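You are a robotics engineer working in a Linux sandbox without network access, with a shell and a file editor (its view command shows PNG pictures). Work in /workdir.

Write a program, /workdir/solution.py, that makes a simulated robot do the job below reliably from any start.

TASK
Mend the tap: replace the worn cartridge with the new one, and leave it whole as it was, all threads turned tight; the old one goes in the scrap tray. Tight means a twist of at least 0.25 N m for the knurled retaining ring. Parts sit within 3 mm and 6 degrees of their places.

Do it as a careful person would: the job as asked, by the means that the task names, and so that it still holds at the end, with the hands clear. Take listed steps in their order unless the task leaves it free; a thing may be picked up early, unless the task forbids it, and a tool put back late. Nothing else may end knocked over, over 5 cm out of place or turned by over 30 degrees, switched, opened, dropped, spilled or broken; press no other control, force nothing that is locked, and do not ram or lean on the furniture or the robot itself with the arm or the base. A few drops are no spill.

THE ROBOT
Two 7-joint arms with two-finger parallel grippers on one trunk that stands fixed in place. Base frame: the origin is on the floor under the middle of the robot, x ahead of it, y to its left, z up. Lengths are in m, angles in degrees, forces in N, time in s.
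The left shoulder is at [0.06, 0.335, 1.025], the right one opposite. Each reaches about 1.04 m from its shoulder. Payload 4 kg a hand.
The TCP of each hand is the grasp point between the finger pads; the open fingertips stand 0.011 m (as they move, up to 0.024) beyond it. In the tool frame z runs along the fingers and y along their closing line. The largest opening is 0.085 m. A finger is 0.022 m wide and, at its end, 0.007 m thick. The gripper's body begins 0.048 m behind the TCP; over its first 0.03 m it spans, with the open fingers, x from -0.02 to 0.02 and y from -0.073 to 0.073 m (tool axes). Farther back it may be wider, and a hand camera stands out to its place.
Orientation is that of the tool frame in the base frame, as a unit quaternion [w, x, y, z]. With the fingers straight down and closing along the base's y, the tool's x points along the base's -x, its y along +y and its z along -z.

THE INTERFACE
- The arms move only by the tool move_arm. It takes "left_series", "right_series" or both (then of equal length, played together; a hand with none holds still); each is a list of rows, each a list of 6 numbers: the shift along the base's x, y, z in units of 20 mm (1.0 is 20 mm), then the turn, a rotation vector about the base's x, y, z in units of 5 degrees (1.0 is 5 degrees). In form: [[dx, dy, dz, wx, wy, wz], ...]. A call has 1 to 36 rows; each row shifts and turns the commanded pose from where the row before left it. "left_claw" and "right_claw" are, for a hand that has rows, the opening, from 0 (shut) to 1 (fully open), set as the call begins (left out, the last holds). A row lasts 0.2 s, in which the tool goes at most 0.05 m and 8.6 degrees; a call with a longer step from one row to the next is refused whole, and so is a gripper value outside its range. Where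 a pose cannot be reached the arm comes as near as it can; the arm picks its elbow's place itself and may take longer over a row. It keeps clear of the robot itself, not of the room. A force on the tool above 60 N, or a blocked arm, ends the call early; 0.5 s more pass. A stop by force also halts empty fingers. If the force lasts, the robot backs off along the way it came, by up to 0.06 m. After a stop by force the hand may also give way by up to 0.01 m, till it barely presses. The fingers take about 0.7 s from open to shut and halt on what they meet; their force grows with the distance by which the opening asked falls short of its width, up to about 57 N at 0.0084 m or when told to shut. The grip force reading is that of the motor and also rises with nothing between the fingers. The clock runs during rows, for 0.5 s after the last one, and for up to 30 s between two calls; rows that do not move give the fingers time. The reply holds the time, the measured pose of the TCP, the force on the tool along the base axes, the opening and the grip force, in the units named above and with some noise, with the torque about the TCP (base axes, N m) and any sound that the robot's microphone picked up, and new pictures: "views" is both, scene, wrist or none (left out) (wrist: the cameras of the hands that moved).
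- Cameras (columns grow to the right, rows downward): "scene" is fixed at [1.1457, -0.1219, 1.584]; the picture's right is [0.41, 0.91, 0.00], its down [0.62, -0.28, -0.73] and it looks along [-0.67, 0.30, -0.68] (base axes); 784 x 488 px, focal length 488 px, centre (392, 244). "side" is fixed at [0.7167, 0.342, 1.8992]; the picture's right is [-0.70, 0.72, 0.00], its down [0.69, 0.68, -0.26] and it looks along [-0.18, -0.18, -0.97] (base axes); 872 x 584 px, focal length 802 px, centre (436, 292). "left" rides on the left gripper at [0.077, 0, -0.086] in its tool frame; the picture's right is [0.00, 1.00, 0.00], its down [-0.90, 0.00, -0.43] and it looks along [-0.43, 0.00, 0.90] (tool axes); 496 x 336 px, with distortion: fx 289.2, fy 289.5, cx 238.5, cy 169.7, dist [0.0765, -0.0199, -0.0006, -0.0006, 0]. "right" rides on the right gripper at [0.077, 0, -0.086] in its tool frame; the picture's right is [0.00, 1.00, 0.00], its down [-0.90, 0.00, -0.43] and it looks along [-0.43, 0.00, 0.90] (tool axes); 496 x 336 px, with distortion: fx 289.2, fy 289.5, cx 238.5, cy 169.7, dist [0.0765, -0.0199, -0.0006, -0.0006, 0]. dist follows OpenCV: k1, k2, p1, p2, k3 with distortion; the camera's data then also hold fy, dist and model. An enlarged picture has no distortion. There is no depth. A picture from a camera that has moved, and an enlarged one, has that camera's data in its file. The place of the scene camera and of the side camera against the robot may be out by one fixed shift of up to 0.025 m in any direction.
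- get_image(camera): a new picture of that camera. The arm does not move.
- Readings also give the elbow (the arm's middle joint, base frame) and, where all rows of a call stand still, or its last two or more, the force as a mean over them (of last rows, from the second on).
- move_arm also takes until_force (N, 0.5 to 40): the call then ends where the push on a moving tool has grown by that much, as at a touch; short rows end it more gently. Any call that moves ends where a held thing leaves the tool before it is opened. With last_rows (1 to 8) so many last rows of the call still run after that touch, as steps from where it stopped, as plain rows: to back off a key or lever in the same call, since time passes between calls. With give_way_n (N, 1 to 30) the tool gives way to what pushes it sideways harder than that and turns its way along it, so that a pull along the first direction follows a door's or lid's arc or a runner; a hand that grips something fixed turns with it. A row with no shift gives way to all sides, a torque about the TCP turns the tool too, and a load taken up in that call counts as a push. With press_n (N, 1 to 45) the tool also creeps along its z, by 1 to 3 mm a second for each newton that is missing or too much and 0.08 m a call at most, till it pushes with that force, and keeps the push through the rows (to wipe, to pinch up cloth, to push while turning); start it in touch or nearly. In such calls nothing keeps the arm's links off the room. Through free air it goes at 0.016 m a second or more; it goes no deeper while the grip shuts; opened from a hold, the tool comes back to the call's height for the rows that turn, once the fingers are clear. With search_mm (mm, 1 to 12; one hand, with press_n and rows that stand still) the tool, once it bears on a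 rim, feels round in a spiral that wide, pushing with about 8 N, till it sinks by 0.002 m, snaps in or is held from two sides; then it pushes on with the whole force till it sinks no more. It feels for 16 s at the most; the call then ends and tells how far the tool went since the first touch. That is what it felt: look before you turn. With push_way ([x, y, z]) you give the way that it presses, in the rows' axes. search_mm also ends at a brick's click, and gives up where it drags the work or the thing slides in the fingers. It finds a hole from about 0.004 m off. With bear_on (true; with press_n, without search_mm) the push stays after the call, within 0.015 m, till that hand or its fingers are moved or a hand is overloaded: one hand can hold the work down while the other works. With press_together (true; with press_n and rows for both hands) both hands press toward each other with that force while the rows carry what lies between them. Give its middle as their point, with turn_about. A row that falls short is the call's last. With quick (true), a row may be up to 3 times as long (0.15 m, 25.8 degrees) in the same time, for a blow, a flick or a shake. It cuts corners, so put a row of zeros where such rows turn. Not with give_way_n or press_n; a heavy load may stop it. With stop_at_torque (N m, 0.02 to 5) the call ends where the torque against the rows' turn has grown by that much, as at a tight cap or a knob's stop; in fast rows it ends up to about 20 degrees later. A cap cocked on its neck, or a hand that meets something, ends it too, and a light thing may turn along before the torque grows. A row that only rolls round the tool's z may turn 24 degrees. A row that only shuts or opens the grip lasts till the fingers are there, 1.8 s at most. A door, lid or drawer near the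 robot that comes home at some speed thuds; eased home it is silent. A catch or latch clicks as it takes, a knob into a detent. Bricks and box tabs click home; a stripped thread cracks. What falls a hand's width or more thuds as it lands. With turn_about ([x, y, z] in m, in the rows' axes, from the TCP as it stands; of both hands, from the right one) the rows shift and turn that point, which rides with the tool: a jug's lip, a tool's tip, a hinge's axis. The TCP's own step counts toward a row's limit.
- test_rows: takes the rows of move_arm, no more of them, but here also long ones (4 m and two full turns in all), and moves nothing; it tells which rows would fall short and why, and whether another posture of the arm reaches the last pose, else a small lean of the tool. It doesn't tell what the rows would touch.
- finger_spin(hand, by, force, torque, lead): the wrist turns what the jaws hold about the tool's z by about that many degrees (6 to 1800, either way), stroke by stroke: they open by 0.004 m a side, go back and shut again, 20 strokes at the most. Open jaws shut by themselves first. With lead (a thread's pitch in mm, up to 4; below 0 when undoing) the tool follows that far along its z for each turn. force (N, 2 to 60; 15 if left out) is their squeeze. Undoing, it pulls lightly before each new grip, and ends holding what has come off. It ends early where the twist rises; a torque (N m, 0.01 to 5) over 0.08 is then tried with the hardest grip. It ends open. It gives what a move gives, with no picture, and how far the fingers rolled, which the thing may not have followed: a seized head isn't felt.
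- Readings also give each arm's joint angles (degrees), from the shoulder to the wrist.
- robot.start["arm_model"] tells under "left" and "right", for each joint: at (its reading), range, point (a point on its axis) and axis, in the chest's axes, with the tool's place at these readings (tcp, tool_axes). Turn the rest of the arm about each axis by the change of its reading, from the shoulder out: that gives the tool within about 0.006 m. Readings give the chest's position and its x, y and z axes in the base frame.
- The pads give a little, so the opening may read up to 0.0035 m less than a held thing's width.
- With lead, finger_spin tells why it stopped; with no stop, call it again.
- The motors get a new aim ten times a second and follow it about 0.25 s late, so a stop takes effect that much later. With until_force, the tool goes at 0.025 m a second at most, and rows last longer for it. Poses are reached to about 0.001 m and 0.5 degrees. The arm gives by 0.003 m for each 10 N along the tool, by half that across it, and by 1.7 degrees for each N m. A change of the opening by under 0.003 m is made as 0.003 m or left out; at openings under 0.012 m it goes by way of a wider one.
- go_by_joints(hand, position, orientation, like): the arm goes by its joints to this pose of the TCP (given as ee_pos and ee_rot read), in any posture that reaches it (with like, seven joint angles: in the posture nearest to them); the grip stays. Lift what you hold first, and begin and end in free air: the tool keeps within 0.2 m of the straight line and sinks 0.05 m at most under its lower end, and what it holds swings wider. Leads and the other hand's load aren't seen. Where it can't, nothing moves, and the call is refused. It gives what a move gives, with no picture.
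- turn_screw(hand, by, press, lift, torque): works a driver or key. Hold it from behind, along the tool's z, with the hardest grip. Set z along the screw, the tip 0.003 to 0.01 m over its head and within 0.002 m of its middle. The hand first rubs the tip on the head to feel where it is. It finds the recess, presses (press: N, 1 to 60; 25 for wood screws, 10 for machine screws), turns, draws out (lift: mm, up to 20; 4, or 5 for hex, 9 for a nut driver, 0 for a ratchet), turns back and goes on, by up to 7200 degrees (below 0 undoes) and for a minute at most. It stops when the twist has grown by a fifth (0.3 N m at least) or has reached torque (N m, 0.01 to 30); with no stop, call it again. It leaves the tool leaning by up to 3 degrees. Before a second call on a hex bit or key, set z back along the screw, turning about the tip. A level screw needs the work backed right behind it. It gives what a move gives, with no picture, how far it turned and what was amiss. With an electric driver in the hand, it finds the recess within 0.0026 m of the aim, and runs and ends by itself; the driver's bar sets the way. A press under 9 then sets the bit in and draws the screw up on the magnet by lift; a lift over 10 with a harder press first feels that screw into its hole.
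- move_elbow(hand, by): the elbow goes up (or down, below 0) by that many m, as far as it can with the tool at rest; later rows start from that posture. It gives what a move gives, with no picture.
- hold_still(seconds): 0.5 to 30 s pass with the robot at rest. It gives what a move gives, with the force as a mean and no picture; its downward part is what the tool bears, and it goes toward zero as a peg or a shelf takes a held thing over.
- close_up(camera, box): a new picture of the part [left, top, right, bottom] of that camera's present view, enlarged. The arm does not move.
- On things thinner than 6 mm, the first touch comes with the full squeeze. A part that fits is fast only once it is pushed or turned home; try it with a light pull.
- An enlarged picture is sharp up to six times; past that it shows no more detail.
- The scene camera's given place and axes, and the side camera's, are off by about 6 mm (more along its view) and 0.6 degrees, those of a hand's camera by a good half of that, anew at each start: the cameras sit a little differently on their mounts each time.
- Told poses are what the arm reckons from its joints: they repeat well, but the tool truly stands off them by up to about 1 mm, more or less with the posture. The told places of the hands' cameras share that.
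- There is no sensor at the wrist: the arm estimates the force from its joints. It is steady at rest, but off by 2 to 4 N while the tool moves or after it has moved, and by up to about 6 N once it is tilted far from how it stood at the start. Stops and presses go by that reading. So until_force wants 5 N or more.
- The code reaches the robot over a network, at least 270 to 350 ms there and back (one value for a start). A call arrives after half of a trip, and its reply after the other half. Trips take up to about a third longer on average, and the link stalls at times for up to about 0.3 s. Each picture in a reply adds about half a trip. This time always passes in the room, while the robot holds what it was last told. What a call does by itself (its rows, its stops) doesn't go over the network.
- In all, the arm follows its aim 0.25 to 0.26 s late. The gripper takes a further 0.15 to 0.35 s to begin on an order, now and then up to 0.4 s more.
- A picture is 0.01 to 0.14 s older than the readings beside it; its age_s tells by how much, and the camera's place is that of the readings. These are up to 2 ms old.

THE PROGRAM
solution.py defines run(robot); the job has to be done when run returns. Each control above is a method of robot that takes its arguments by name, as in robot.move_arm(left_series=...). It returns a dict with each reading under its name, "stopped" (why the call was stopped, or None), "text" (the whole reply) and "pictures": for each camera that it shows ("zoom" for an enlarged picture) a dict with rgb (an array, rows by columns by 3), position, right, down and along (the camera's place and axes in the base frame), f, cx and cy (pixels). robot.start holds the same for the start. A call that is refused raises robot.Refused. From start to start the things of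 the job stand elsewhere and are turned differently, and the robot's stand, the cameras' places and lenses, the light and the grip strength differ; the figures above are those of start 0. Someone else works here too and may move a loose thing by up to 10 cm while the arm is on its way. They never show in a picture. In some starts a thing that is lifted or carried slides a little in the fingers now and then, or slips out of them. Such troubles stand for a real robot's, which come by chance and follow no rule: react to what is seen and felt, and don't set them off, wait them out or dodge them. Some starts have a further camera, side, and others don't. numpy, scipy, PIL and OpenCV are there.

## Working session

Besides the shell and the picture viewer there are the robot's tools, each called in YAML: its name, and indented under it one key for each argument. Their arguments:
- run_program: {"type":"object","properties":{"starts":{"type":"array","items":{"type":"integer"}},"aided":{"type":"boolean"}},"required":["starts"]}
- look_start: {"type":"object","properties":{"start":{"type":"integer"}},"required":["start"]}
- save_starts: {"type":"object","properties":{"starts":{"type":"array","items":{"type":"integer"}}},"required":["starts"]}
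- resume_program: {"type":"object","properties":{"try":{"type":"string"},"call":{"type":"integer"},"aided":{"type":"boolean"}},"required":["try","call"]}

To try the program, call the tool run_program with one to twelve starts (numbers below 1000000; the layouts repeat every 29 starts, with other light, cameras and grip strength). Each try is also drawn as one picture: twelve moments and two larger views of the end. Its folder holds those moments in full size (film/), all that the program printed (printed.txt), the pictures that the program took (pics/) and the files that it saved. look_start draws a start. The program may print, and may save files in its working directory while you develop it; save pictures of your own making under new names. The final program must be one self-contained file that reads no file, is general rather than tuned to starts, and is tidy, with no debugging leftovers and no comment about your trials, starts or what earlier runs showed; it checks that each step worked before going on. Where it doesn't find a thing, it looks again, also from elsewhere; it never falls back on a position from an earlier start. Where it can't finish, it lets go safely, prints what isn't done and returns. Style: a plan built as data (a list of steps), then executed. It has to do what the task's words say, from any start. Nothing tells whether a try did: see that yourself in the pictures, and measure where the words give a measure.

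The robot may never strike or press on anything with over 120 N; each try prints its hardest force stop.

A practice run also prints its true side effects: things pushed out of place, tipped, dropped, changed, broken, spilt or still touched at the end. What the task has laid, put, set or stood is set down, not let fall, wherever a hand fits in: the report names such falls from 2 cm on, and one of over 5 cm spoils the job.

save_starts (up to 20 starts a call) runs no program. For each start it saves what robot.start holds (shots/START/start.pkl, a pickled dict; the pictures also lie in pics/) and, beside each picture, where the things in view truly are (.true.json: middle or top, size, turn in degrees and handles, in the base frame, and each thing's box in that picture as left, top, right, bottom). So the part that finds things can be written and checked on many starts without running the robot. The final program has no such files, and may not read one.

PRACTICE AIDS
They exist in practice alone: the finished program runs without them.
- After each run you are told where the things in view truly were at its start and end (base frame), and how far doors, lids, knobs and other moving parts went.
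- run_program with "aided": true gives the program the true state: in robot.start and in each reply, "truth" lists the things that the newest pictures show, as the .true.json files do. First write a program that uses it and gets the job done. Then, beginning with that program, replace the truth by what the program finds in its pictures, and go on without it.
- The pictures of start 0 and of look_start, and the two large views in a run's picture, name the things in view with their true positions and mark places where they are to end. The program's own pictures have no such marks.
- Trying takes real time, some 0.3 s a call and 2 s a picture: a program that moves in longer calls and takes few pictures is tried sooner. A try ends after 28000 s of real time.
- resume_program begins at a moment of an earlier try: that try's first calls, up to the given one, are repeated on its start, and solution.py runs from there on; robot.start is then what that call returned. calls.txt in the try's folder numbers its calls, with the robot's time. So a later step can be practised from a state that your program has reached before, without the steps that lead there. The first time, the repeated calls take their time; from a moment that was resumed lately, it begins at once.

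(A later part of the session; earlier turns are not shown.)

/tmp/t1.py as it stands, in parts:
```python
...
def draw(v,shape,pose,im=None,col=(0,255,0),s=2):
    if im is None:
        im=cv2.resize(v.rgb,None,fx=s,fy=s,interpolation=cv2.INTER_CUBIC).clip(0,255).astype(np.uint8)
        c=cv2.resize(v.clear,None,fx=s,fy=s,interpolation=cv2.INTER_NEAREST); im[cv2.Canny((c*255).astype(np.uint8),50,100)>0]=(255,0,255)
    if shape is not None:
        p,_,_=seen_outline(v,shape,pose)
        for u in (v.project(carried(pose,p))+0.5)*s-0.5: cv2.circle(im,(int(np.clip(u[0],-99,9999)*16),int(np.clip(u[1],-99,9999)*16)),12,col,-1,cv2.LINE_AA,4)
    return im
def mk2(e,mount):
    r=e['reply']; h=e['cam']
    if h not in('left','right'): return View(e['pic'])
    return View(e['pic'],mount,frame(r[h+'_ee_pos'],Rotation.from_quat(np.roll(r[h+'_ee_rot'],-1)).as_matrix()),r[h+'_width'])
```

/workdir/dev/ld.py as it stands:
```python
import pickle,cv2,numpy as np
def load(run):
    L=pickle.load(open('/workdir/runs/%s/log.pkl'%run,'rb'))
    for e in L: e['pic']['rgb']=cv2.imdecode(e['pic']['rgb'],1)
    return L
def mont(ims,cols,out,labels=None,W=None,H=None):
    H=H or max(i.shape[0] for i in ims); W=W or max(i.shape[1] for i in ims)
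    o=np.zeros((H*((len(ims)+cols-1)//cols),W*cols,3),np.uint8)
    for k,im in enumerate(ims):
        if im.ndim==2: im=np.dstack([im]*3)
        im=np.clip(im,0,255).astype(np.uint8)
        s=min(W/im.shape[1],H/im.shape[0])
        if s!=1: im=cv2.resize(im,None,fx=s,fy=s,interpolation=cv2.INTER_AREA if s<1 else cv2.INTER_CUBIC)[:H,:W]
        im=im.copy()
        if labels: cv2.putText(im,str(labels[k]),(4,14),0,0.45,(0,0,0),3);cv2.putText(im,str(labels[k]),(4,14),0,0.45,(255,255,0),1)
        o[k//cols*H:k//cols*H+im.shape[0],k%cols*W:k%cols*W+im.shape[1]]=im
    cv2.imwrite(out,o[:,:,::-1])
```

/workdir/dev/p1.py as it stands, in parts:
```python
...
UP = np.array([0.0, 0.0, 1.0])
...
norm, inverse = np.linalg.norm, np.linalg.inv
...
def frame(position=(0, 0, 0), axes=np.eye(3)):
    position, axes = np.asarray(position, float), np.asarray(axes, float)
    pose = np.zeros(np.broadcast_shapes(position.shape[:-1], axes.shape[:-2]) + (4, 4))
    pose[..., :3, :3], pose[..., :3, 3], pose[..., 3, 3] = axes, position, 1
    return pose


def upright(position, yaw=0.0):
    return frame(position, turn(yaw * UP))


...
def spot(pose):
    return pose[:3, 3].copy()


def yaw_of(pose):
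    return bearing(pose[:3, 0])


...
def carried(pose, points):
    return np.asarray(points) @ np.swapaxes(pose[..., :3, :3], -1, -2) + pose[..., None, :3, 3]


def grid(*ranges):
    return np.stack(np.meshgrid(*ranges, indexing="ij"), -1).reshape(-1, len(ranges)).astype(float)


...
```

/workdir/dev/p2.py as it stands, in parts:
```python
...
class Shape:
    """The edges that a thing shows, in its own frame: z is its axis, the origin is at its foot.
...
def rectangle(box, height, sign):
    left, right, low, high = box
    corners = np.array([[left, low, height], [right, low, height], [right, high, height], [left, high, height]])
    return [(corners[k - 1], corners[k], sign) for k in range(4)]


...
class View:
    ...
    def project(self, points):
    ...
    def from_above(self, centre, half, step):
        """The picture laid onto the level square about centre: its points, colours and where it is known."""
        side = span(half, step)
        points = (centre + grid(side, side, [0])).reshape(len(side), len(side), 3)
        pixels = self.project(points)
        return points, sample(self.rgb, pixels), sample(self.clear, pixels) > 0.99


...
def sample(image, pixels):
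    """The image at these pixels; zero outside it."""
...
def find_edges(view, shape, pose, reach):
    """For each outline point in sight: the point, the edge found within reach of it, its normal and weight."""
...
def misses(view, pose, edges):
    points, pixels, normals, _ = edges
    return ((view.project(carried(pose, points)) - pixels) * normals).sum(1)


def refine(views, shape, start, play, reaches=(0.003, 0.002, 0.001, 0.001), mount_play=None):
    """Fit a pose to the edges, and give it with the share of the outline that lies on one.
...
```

View /tmp/v/a.png

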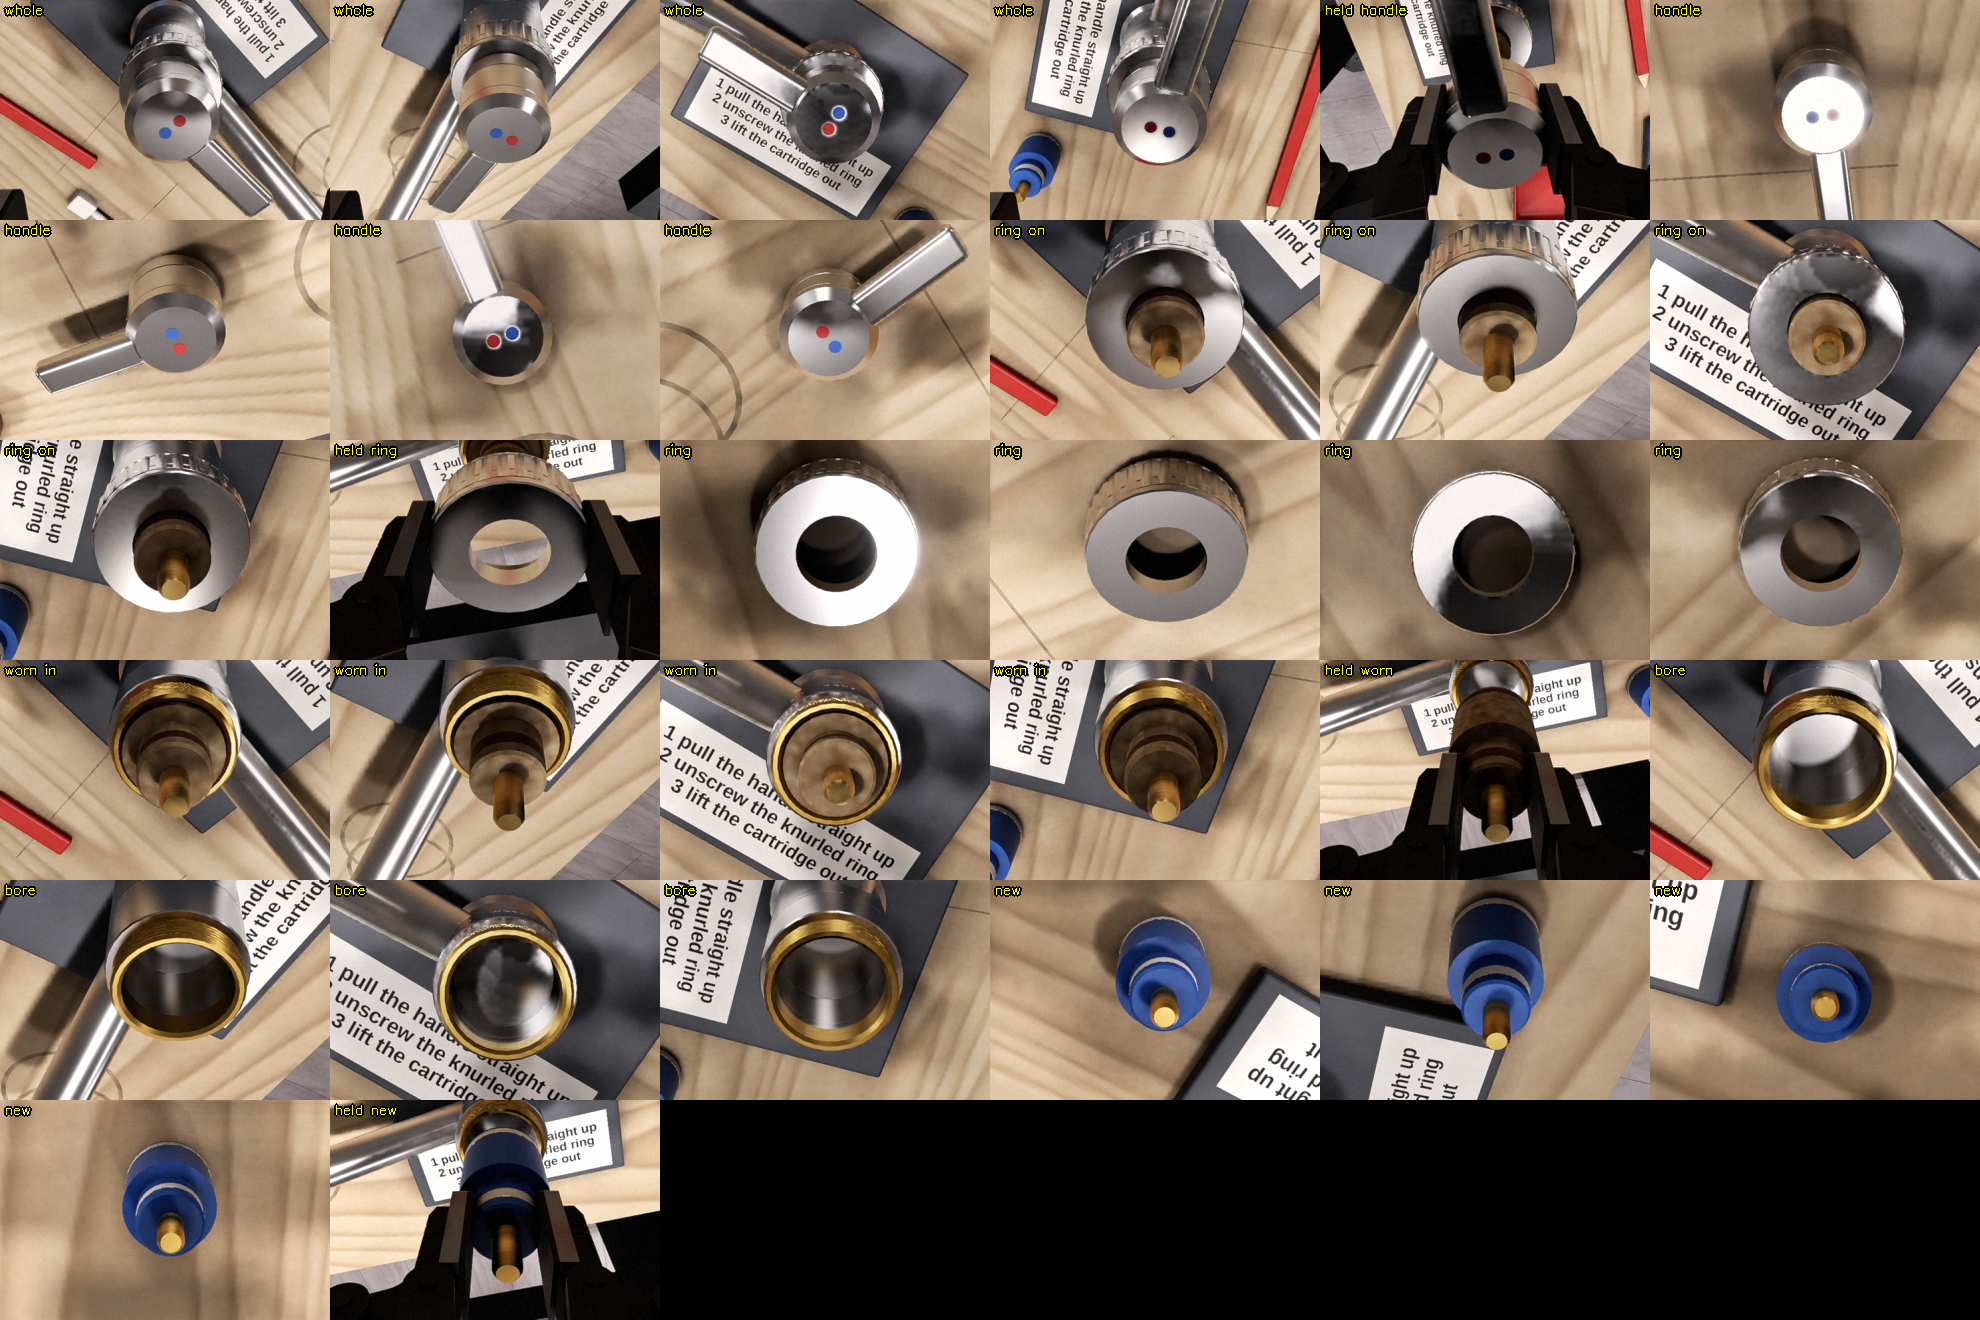

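```bash
cd /workdir; cat > /tmp/t6.py <<'E'
exec(open('/tmp/t1.py').read())
L=load('017_start8'); MP=np.r_[[0.003]*3,[0.35]*3]
rods=[(0*UP,0.122*UP,0.026),(0*UP,0.158*UP,0.02),((0.02,0,0.075),(0.187,0,0.113),0.014),((0.02,0,0.151),(0.064,0,0.153),0.011)]
TAP=Shape(lines=rectangle((-0.0757,0.0757,0.0321,0.0809),0.012,1)+rectangle((-0.0855,0.0855,-0.0553,0.0855),0.0095,-1),rods=rods)
mount=np.zeros(6); true=upright([0.545,0.22,0.85],90)
for tags in(['whole'],['ring on'],['worn in'],['bore'],['whole','ring on','worn in','bore']):
    mount[:]=0; V=[mk2(e,mount) for e in L if e['tag'] in tags and not e['zoom']]
    tp,q=refine(V,TAP,true,np.array([.003,.003,.003,.3,.3,1]),(0.008,0.006,0.004,0.002,0.001,0.001),MP)
    print(tags,round(q,2),np.round((carried(tp,[[0,0,.012],[0,0,.12]])-spot(true))*1000,2).tolist(),round(yaw_of(tp),2),np.round(mount*[1e3,1e3,1e3,1,1,1],2))
print('single',[np.round((spot(refine([v],TAP,tp,np.array([.003,.003,.0,0,0,1]))[0])-spot(tp))[:2]*1000,1).tolist() for v in V])
def bundle(tag,pose,rims,walls,rods=(),lines=(),show=None,zplay=0.002):
    V=[mk2(e,mount) for e in L if e['tag']==tag and e['zoom']]; rims=np.array(rims,float); walls=np.array(walls,float).reshape(-1,3)
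    S=lambda:Shape(rims=rims.tolist(),walls=walls.tolist(),rods=rods,lines=lines)
    pose,q=refine(V,S(),pose,np.array([.003,.003,zplay,0,0,2 if lines else 0]),(0.002,0.001,0.001)); ch=np.zeros((len(V)+1,3))
    for it in range(4):
        OB=[]; base=S()
        for k,v in enumerate(V):
            P=frame(ch[k]+ch[-1])@pose
            for i,r in enumerate(rims):
                try: OB.append((k,2*i,1,find_edges(v,Shape(rims=[r],rods=base.rods),P,0.0012 if it<2 else 0.0006)))
                except Exception: pass
            for i,w in enumerate(walls):
                try: OB.append((k,2*len(rims)+i,0,find_edges(v,Shape(walls=[w],rods=base.rods),P,0.0012 if it<2 else 0.0006)))
                except Exception: pass
        n=2*len(rims)+len(walls)
        def res(x):
            c=x[n:].reshape(-1,3)*1e-3; r=[x[:n]*1.0,x[n:-3]*10,x[-3:]*[.1,.1,30]]
            for k,i,isrim,ed in OB:
                p=ed[0].copy(); p[:,:2]*=1+x[i]*1e-3/norm(p[:,:2],axis=1,keepdims=True)
                if isrim: p[:,2]+=x[i+1]*1e-3
                m=misses(V[k],frame(c[k]+c[-1])@pose,(p,*ed[1:])); r.append(ed[3]*2*m/np.sqrt(1+(m/1)**2))
            return np.concatenate(r)
        o=least_squares(res,np.r_[np.zeros(n),ch.ravel()*1e3],max_nfev=8); ch=o.x[n:].reshape(-1,3)*1e-3
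        rims+=o.x[:2*len(rims)].reshape(-1,2)*1e-3; walls[:,0]+=o.x[2*len(rims):n]*1e-3
    P=frame(ch[-1])@pose
    print(tag,'pos',np.round(spot(P),4),'rims',np.round(rims*1000,1).tolist(),'walls',np.round(walls[:,0]*1000,1),'dev',np.round(ch[:-1]*1e3,1).tolist())
    return [draw(v,S(),frame(ch[k])@P) for k,v in enumerate(V)]
T=[e for e in L if e['tag']=='new'][-1]['truth']; ims=[]
ims+=bundle('new',upright([*T['new cartridge']['centre'][:2],.85]),[(.0175,.0025),(.0175,.007),(.0175,.035),(.012,.043),(.012,.048),(.012,.052),(.0035,.071)],[(.0175,0,.035),(.012,.035,.052),(.0045,.053,.069)])[:2]
ims+=bundle('ring',upright([0.595,0.49,.85]),[(.0243,.020),(.0125,.020),(.025,0.0005)],[(.0252,0.001,.018)])[:2]
ims+=bundle('ring on',tp@frame([0,0,.102]),[(.0243,.020),(.0125,.020),(.0035,.047)],[(.0252,0.001,.018),(.0045,.03,.045)],[(.02*UP,.028*UP,.012)])[:0]
lv=[((.022,y,.028),(.058,y,.029),0) for y in(-.008,.008)]
ims+=bundle('handle',upright([0.515,0.52,.85],90),[(.0161,.034),(.020,.0295),(.020,.024),(.02,.009),(.02,0.0005)],[(.02,0,.029)],[((.02,0,.028),(.062,0,.028),.009)],lv)[:4]
ims+=bundle('whole',tp@frame([0,0,.124]),[(.0161,.034),(.020,.0295)],[(.02,0,.029)],[((.02,0,.028),(.062,0,.028),.009)],lv)[:0]
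ims+=bundle('bore',tp,[(.0215,.113),(.0195,.113)],[(.024,0.08,.101)])[:1]
mont(ims,3,'/tmp/v/a.png',None,660,440); pickle.dump(mount,open('/tmp/m8.pkl','wb'))
E
time python /tmp/t6.py
```

```text
['whole'] 0.97 [[-0.68, -0.42, 10.75], [-0.13, -0.71, 118.75]] 89.88 [-2.45 -1.06  0.48 -0.15  0.11  0.13]
['ring on'] 0.96 [[-0.57, -0.42, 11.36], [-0.24, -0.49, 119.36]] 89.98 [-1.77 -0.63 -0.05 -0.14 -0.02 -0.02]
['worn in'] 0.97 [[-0.66, -0.5, 10.87], [0.01, -0.72, 118.87]] 89.75 [-2.35 -1.09  0.18 -0.18  0.06  0.25]
['bore'] 0.97 [[-0.66, -0.37, 11.34], [-0.25, -0.44, 119.34]] 89.98 [-2.02 -0.3   0.01 -0.07  0.05  0.01]
['whole', 'ring on', 'worn in', 'bore'] 0.97 [[-0.64, -0.43, 11.04], [-0.07, -0.59, 119.04]] 89.86 [-2.42 -0.79  0.16 -0.14  0.1   0.15]
single [[0.0, 0.2], [0.0, -0.1], [-0.1, 0.0], [-0.2, -0.1], [0.1, 0.2], [-0.1, -0.3], [0.4, -0.2], [0.0, 0.1], [0.1, 0.2], [0.0, -0.3], [0.0, -0.1], [-0.1, -0.3], [0.1, 0.1], [-0.1, -0.1], [0.1, -0.0], [-0.2, 0.1]]
new pos [0.4779 0.0972 0.8494] rims [[17.6, 2.9], [17.4, 7.0], [17.6, 35.1], [12.2, 43.2], [11.9, 48.0], [12.1, 52.2], [3.4, 70.3]] walls [17.5 12.2  4.6] dev [[0.0, 0.3, 0.0], [-0.1, -0.1, -0.0], [0.0, -0.2, 0.0], [0.0, 0.0, -0.1]]
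ring pos [0.5942 0.4894 0.8495] rims [[25.1, 18.9], [12.7, 18.9], [25.6, -0.7]] walls [25.] dev [[-0.2, 0.1, 0.1], [-0.0, -0.1, 0.1], [0.3, -0.2, -0.2], [-0.0, 0.2, -0.0]]
ring on pos [0.5443 0.2193 0.9511] rims [[25.2, 19.1], [12.8, 18.9], [3.4, 46.6]] walls [25.7  4.6] dev [[-0.3, 0.5, 0.1], [-0.5, -0.3, -0.0], [0.5, -0.4, 0.1], [0.4, 0.3, -0.2]]
handle pos [0.5146 0.5188 0.8485] rims [[16.1, 34.0], [20.1, 29.9], [20.3, 24.5], [20.3, 9.8], [20.0, 0.3]] walls [20.1] dev [[-0.3, 0.3, 0.2], [-0.0, -0.4, -0.0], [0.4, -0.0, -0.1], [-0.1, 0.1, -0.1]]
whole pos [0.5443 0.2193 0.9732] rims [[16.1, 33.7], [20.1, 29.6]] walls [20.1] dev [[-0.4, 0.4, 0.0], [-0.3, -0.2, 0.0], [0.4, -0.4, -0.1], [0.3, 0.2, 0.0]]
bore pos [0.5439 0.2195 0.8486] rims [[21.3, 112.8], [19.2, 112.4]] walls [24.1] dev [[-0.1, 0.3, -0.0], [-0.5, -0.3, -0.1], [0.4, -0.1, 0.2], [0.2, 0.1, -0.1]]
real	0m12.049s
user	0m20.577s
sys	0m0.328s
```

View /tmp/v/a.png

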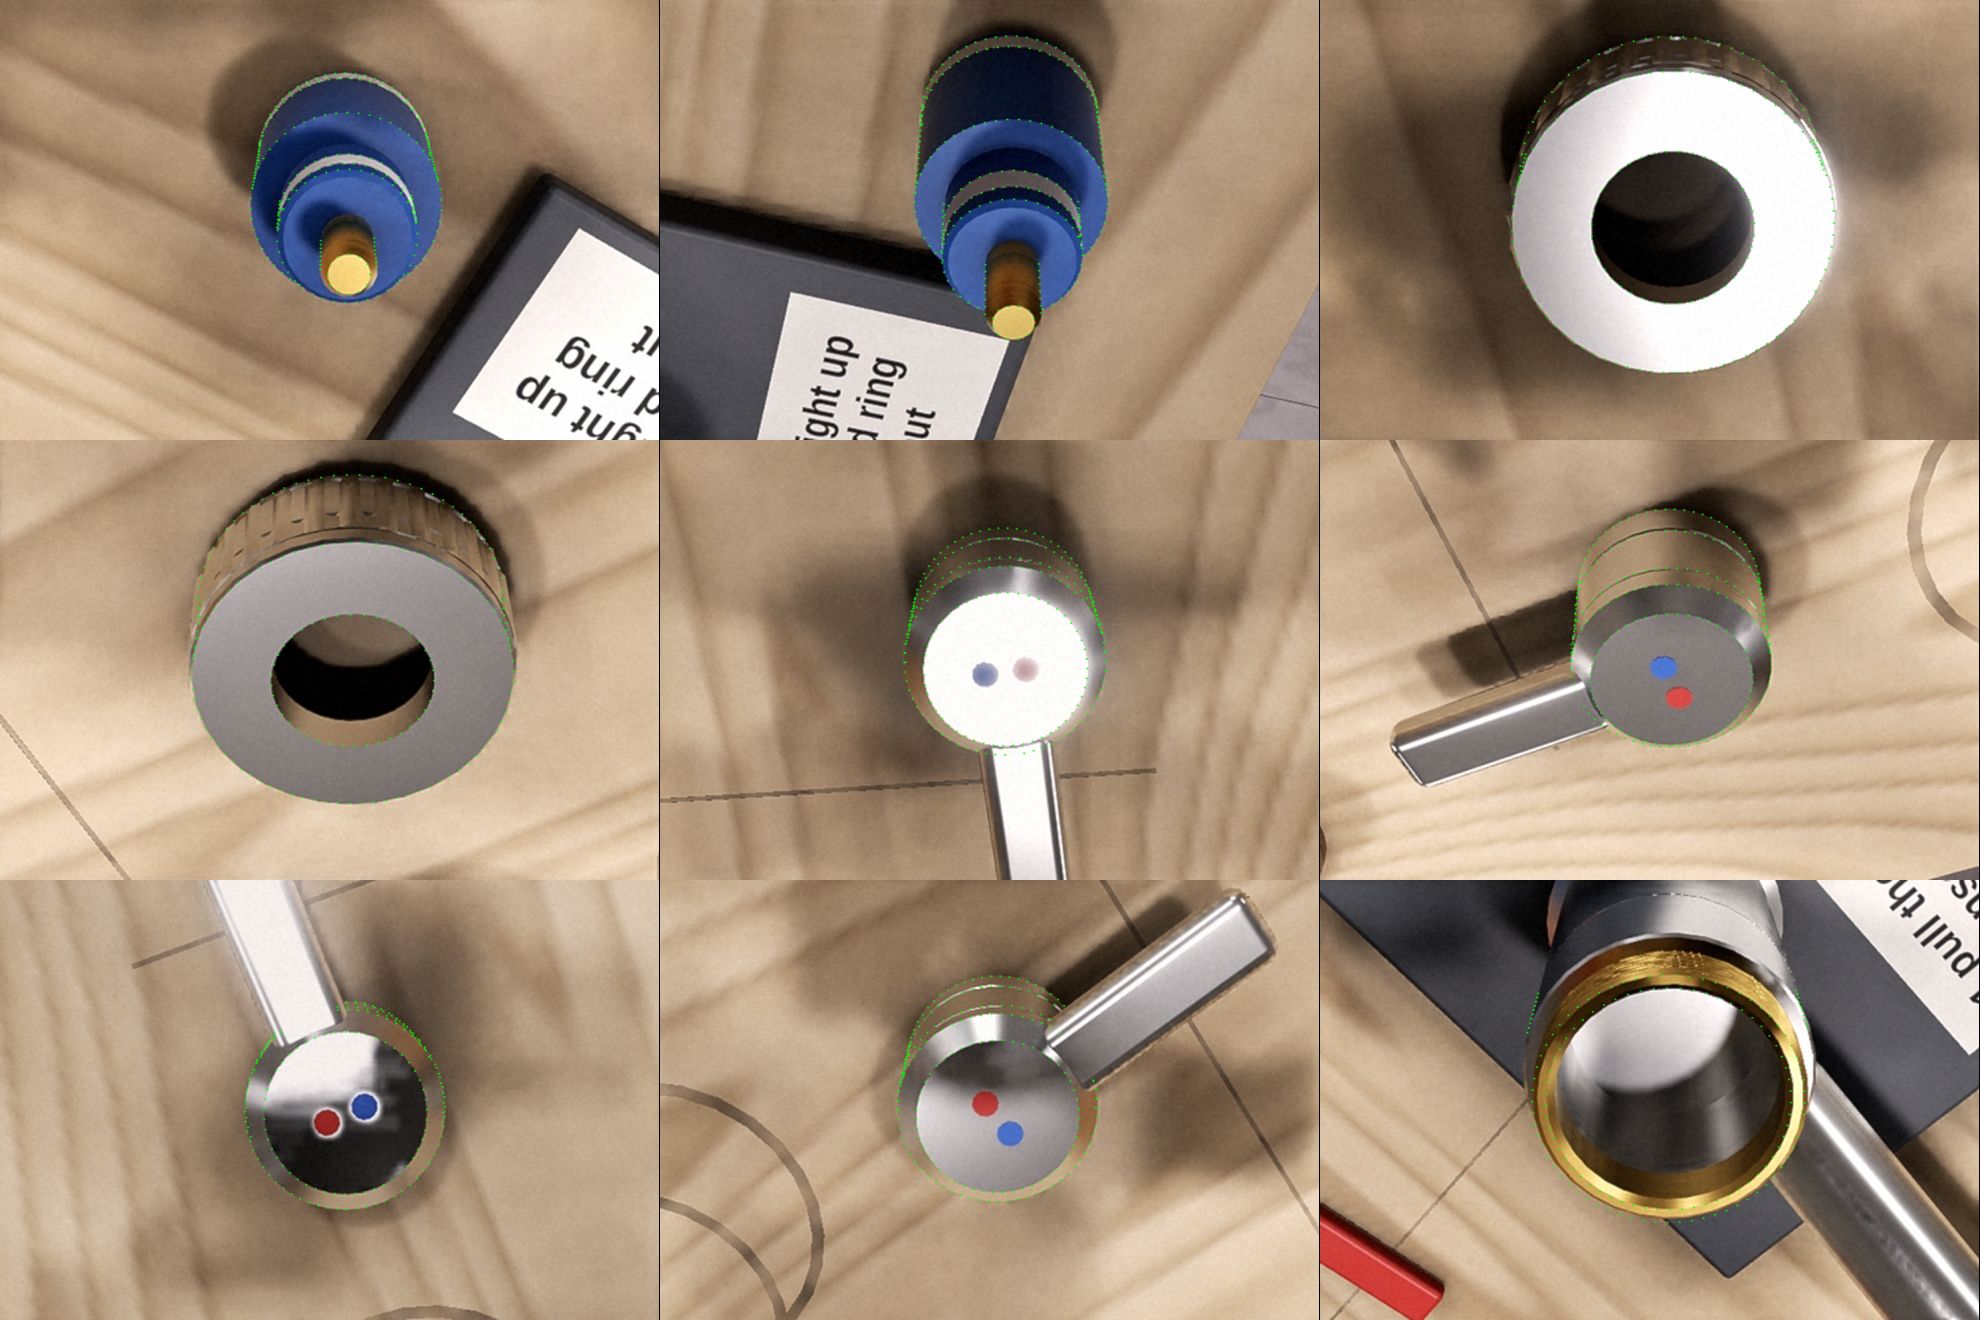

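```bash
cd /workdir; cat > /tmp/t7.py <<'E'
exec(open('/tmp/t1.py').read())
L=load('017_start8'); mount=pickle.load(open('/tmp/m8.pkl','rb'))
out=[]
for a,b in zip(L,L[1:]):
    if b['zoom'] and not a['zoom']:
        A,B=mk2(a,np.zeros(6)),mk2(b,np.zeros(6)); p=B.picture; H,W=B.rgb.shape[:2]
        g=grid(np.arange(H),np.arange(W)).reshape(H,W,2)[...,::-1]+0.5
        rays=np.dstack([(g[...,0]-p['cx'])/p['f'],(g[...,1]-p['cy'])/p['f'],np.ones((H,W))])*0.2
        im=sample(A.rgb,A.project(carried(B.pose,rays.reshape(-1,3)).reshape(H,W,3))).mean(2); k=p['f']/289.2
        w=np.eye(2,3,dtype=np.float32); cc,w=cv2.findTransformECC(cv2.GaussianBlur(B.rgb.mean(2),(0,0),k*0.6),im,w,cv2.MOTION_TRANSLATION)
        out.append((round(k,1),*np.round(w[:,2]/k,2).tolist()))
print(out)
ims=[]
for e in [e for e in L if e['tag']=='handle' and e['zoom']]:
    v=mk2(e,mount); P,im,ok=v.from_above(np.array([0.5146,0.5188+0.02,0.8485+.034]),0.05,0.0002); im=im.clip(0,255).astype(np.uint8).copy()
    for k in range(0,501,25): cv2.line(im,(k,0),(k,8 if k%50 else 16),(0,255,0)); cv2.line(im,(0,k),(8 if k%50 else 16,k),(0,255,0))
    ims.append(im)
mont(ims,4,'/tmp/v/a.png')
E
python /tmp/t7.py
```

```text
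[(2.1, 0.18000000715255737, 0.09000000357627869), (2.1, 0.25, -0.05999999865889549), (2.4, -0.12999999523162842, 0.11999999731779099), (2.1, 0.07999999821186066, 0.03999999910593033), (1.6, 0.12999999523162842, 0.019999999552965164), (2.8, 0.05999999865889549, -0.12999999523162842), (2.8, -0.05000000074505806, 0.019999999552965164), (3.1, 0.5600000023841858, 0.6700000166893005), (2.8, 0.05000000074505806, 0.03999999910593033), (2.9, 0.27000001072883606, 0.25), (2.9, 0.12999999523162842, -0.009999999776482582), (3.3, 0.12999999523162842, 0.009999999776482582), (2.8, 0.12999999523162842, -0.09000000357627869), (1.9, -0.05000000074505806, 0.03999999910593033), (3.6, -0.029999999329447746, -0.07000000029802322), (3.6, 0.10999999940395355, 0.12999999523162842), (4.0, 0.5, 0.25), (3.6, 0.10000000149011612, 0.10000000149011612), (2.8, 0.1599999964237213, 0.029999999329447746), (2.9, -0.0, 0.07999999821186066), (3.3, 0.07000000029802322, -0.07000000029802322), (2.8, 0.07999999821186066, 0.05000000074505806), (1.9, 0.029999999329447746, 0.11999999731779099), (3.1, 0.17000000178813934, 0.20999999344348907), (3.1, -0.029999999329447746, -0.03999999910593033), (3.5, -0.03999999910593033, -0.019999999552965164), (3.0, 0.03999999910593033, -0.09000000357627869), (3.5, -0.0, -0.07000000029802322), (3.6, 0.1599999964237213, 0.07999999821186066), (3.9, 0.1599999964237213, 0.23999999463558197), (3.5, -0.07999999821186066, 0.15000000596046448), (1.9, -0.03999999910593033, 0.14000000059604645)]
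```

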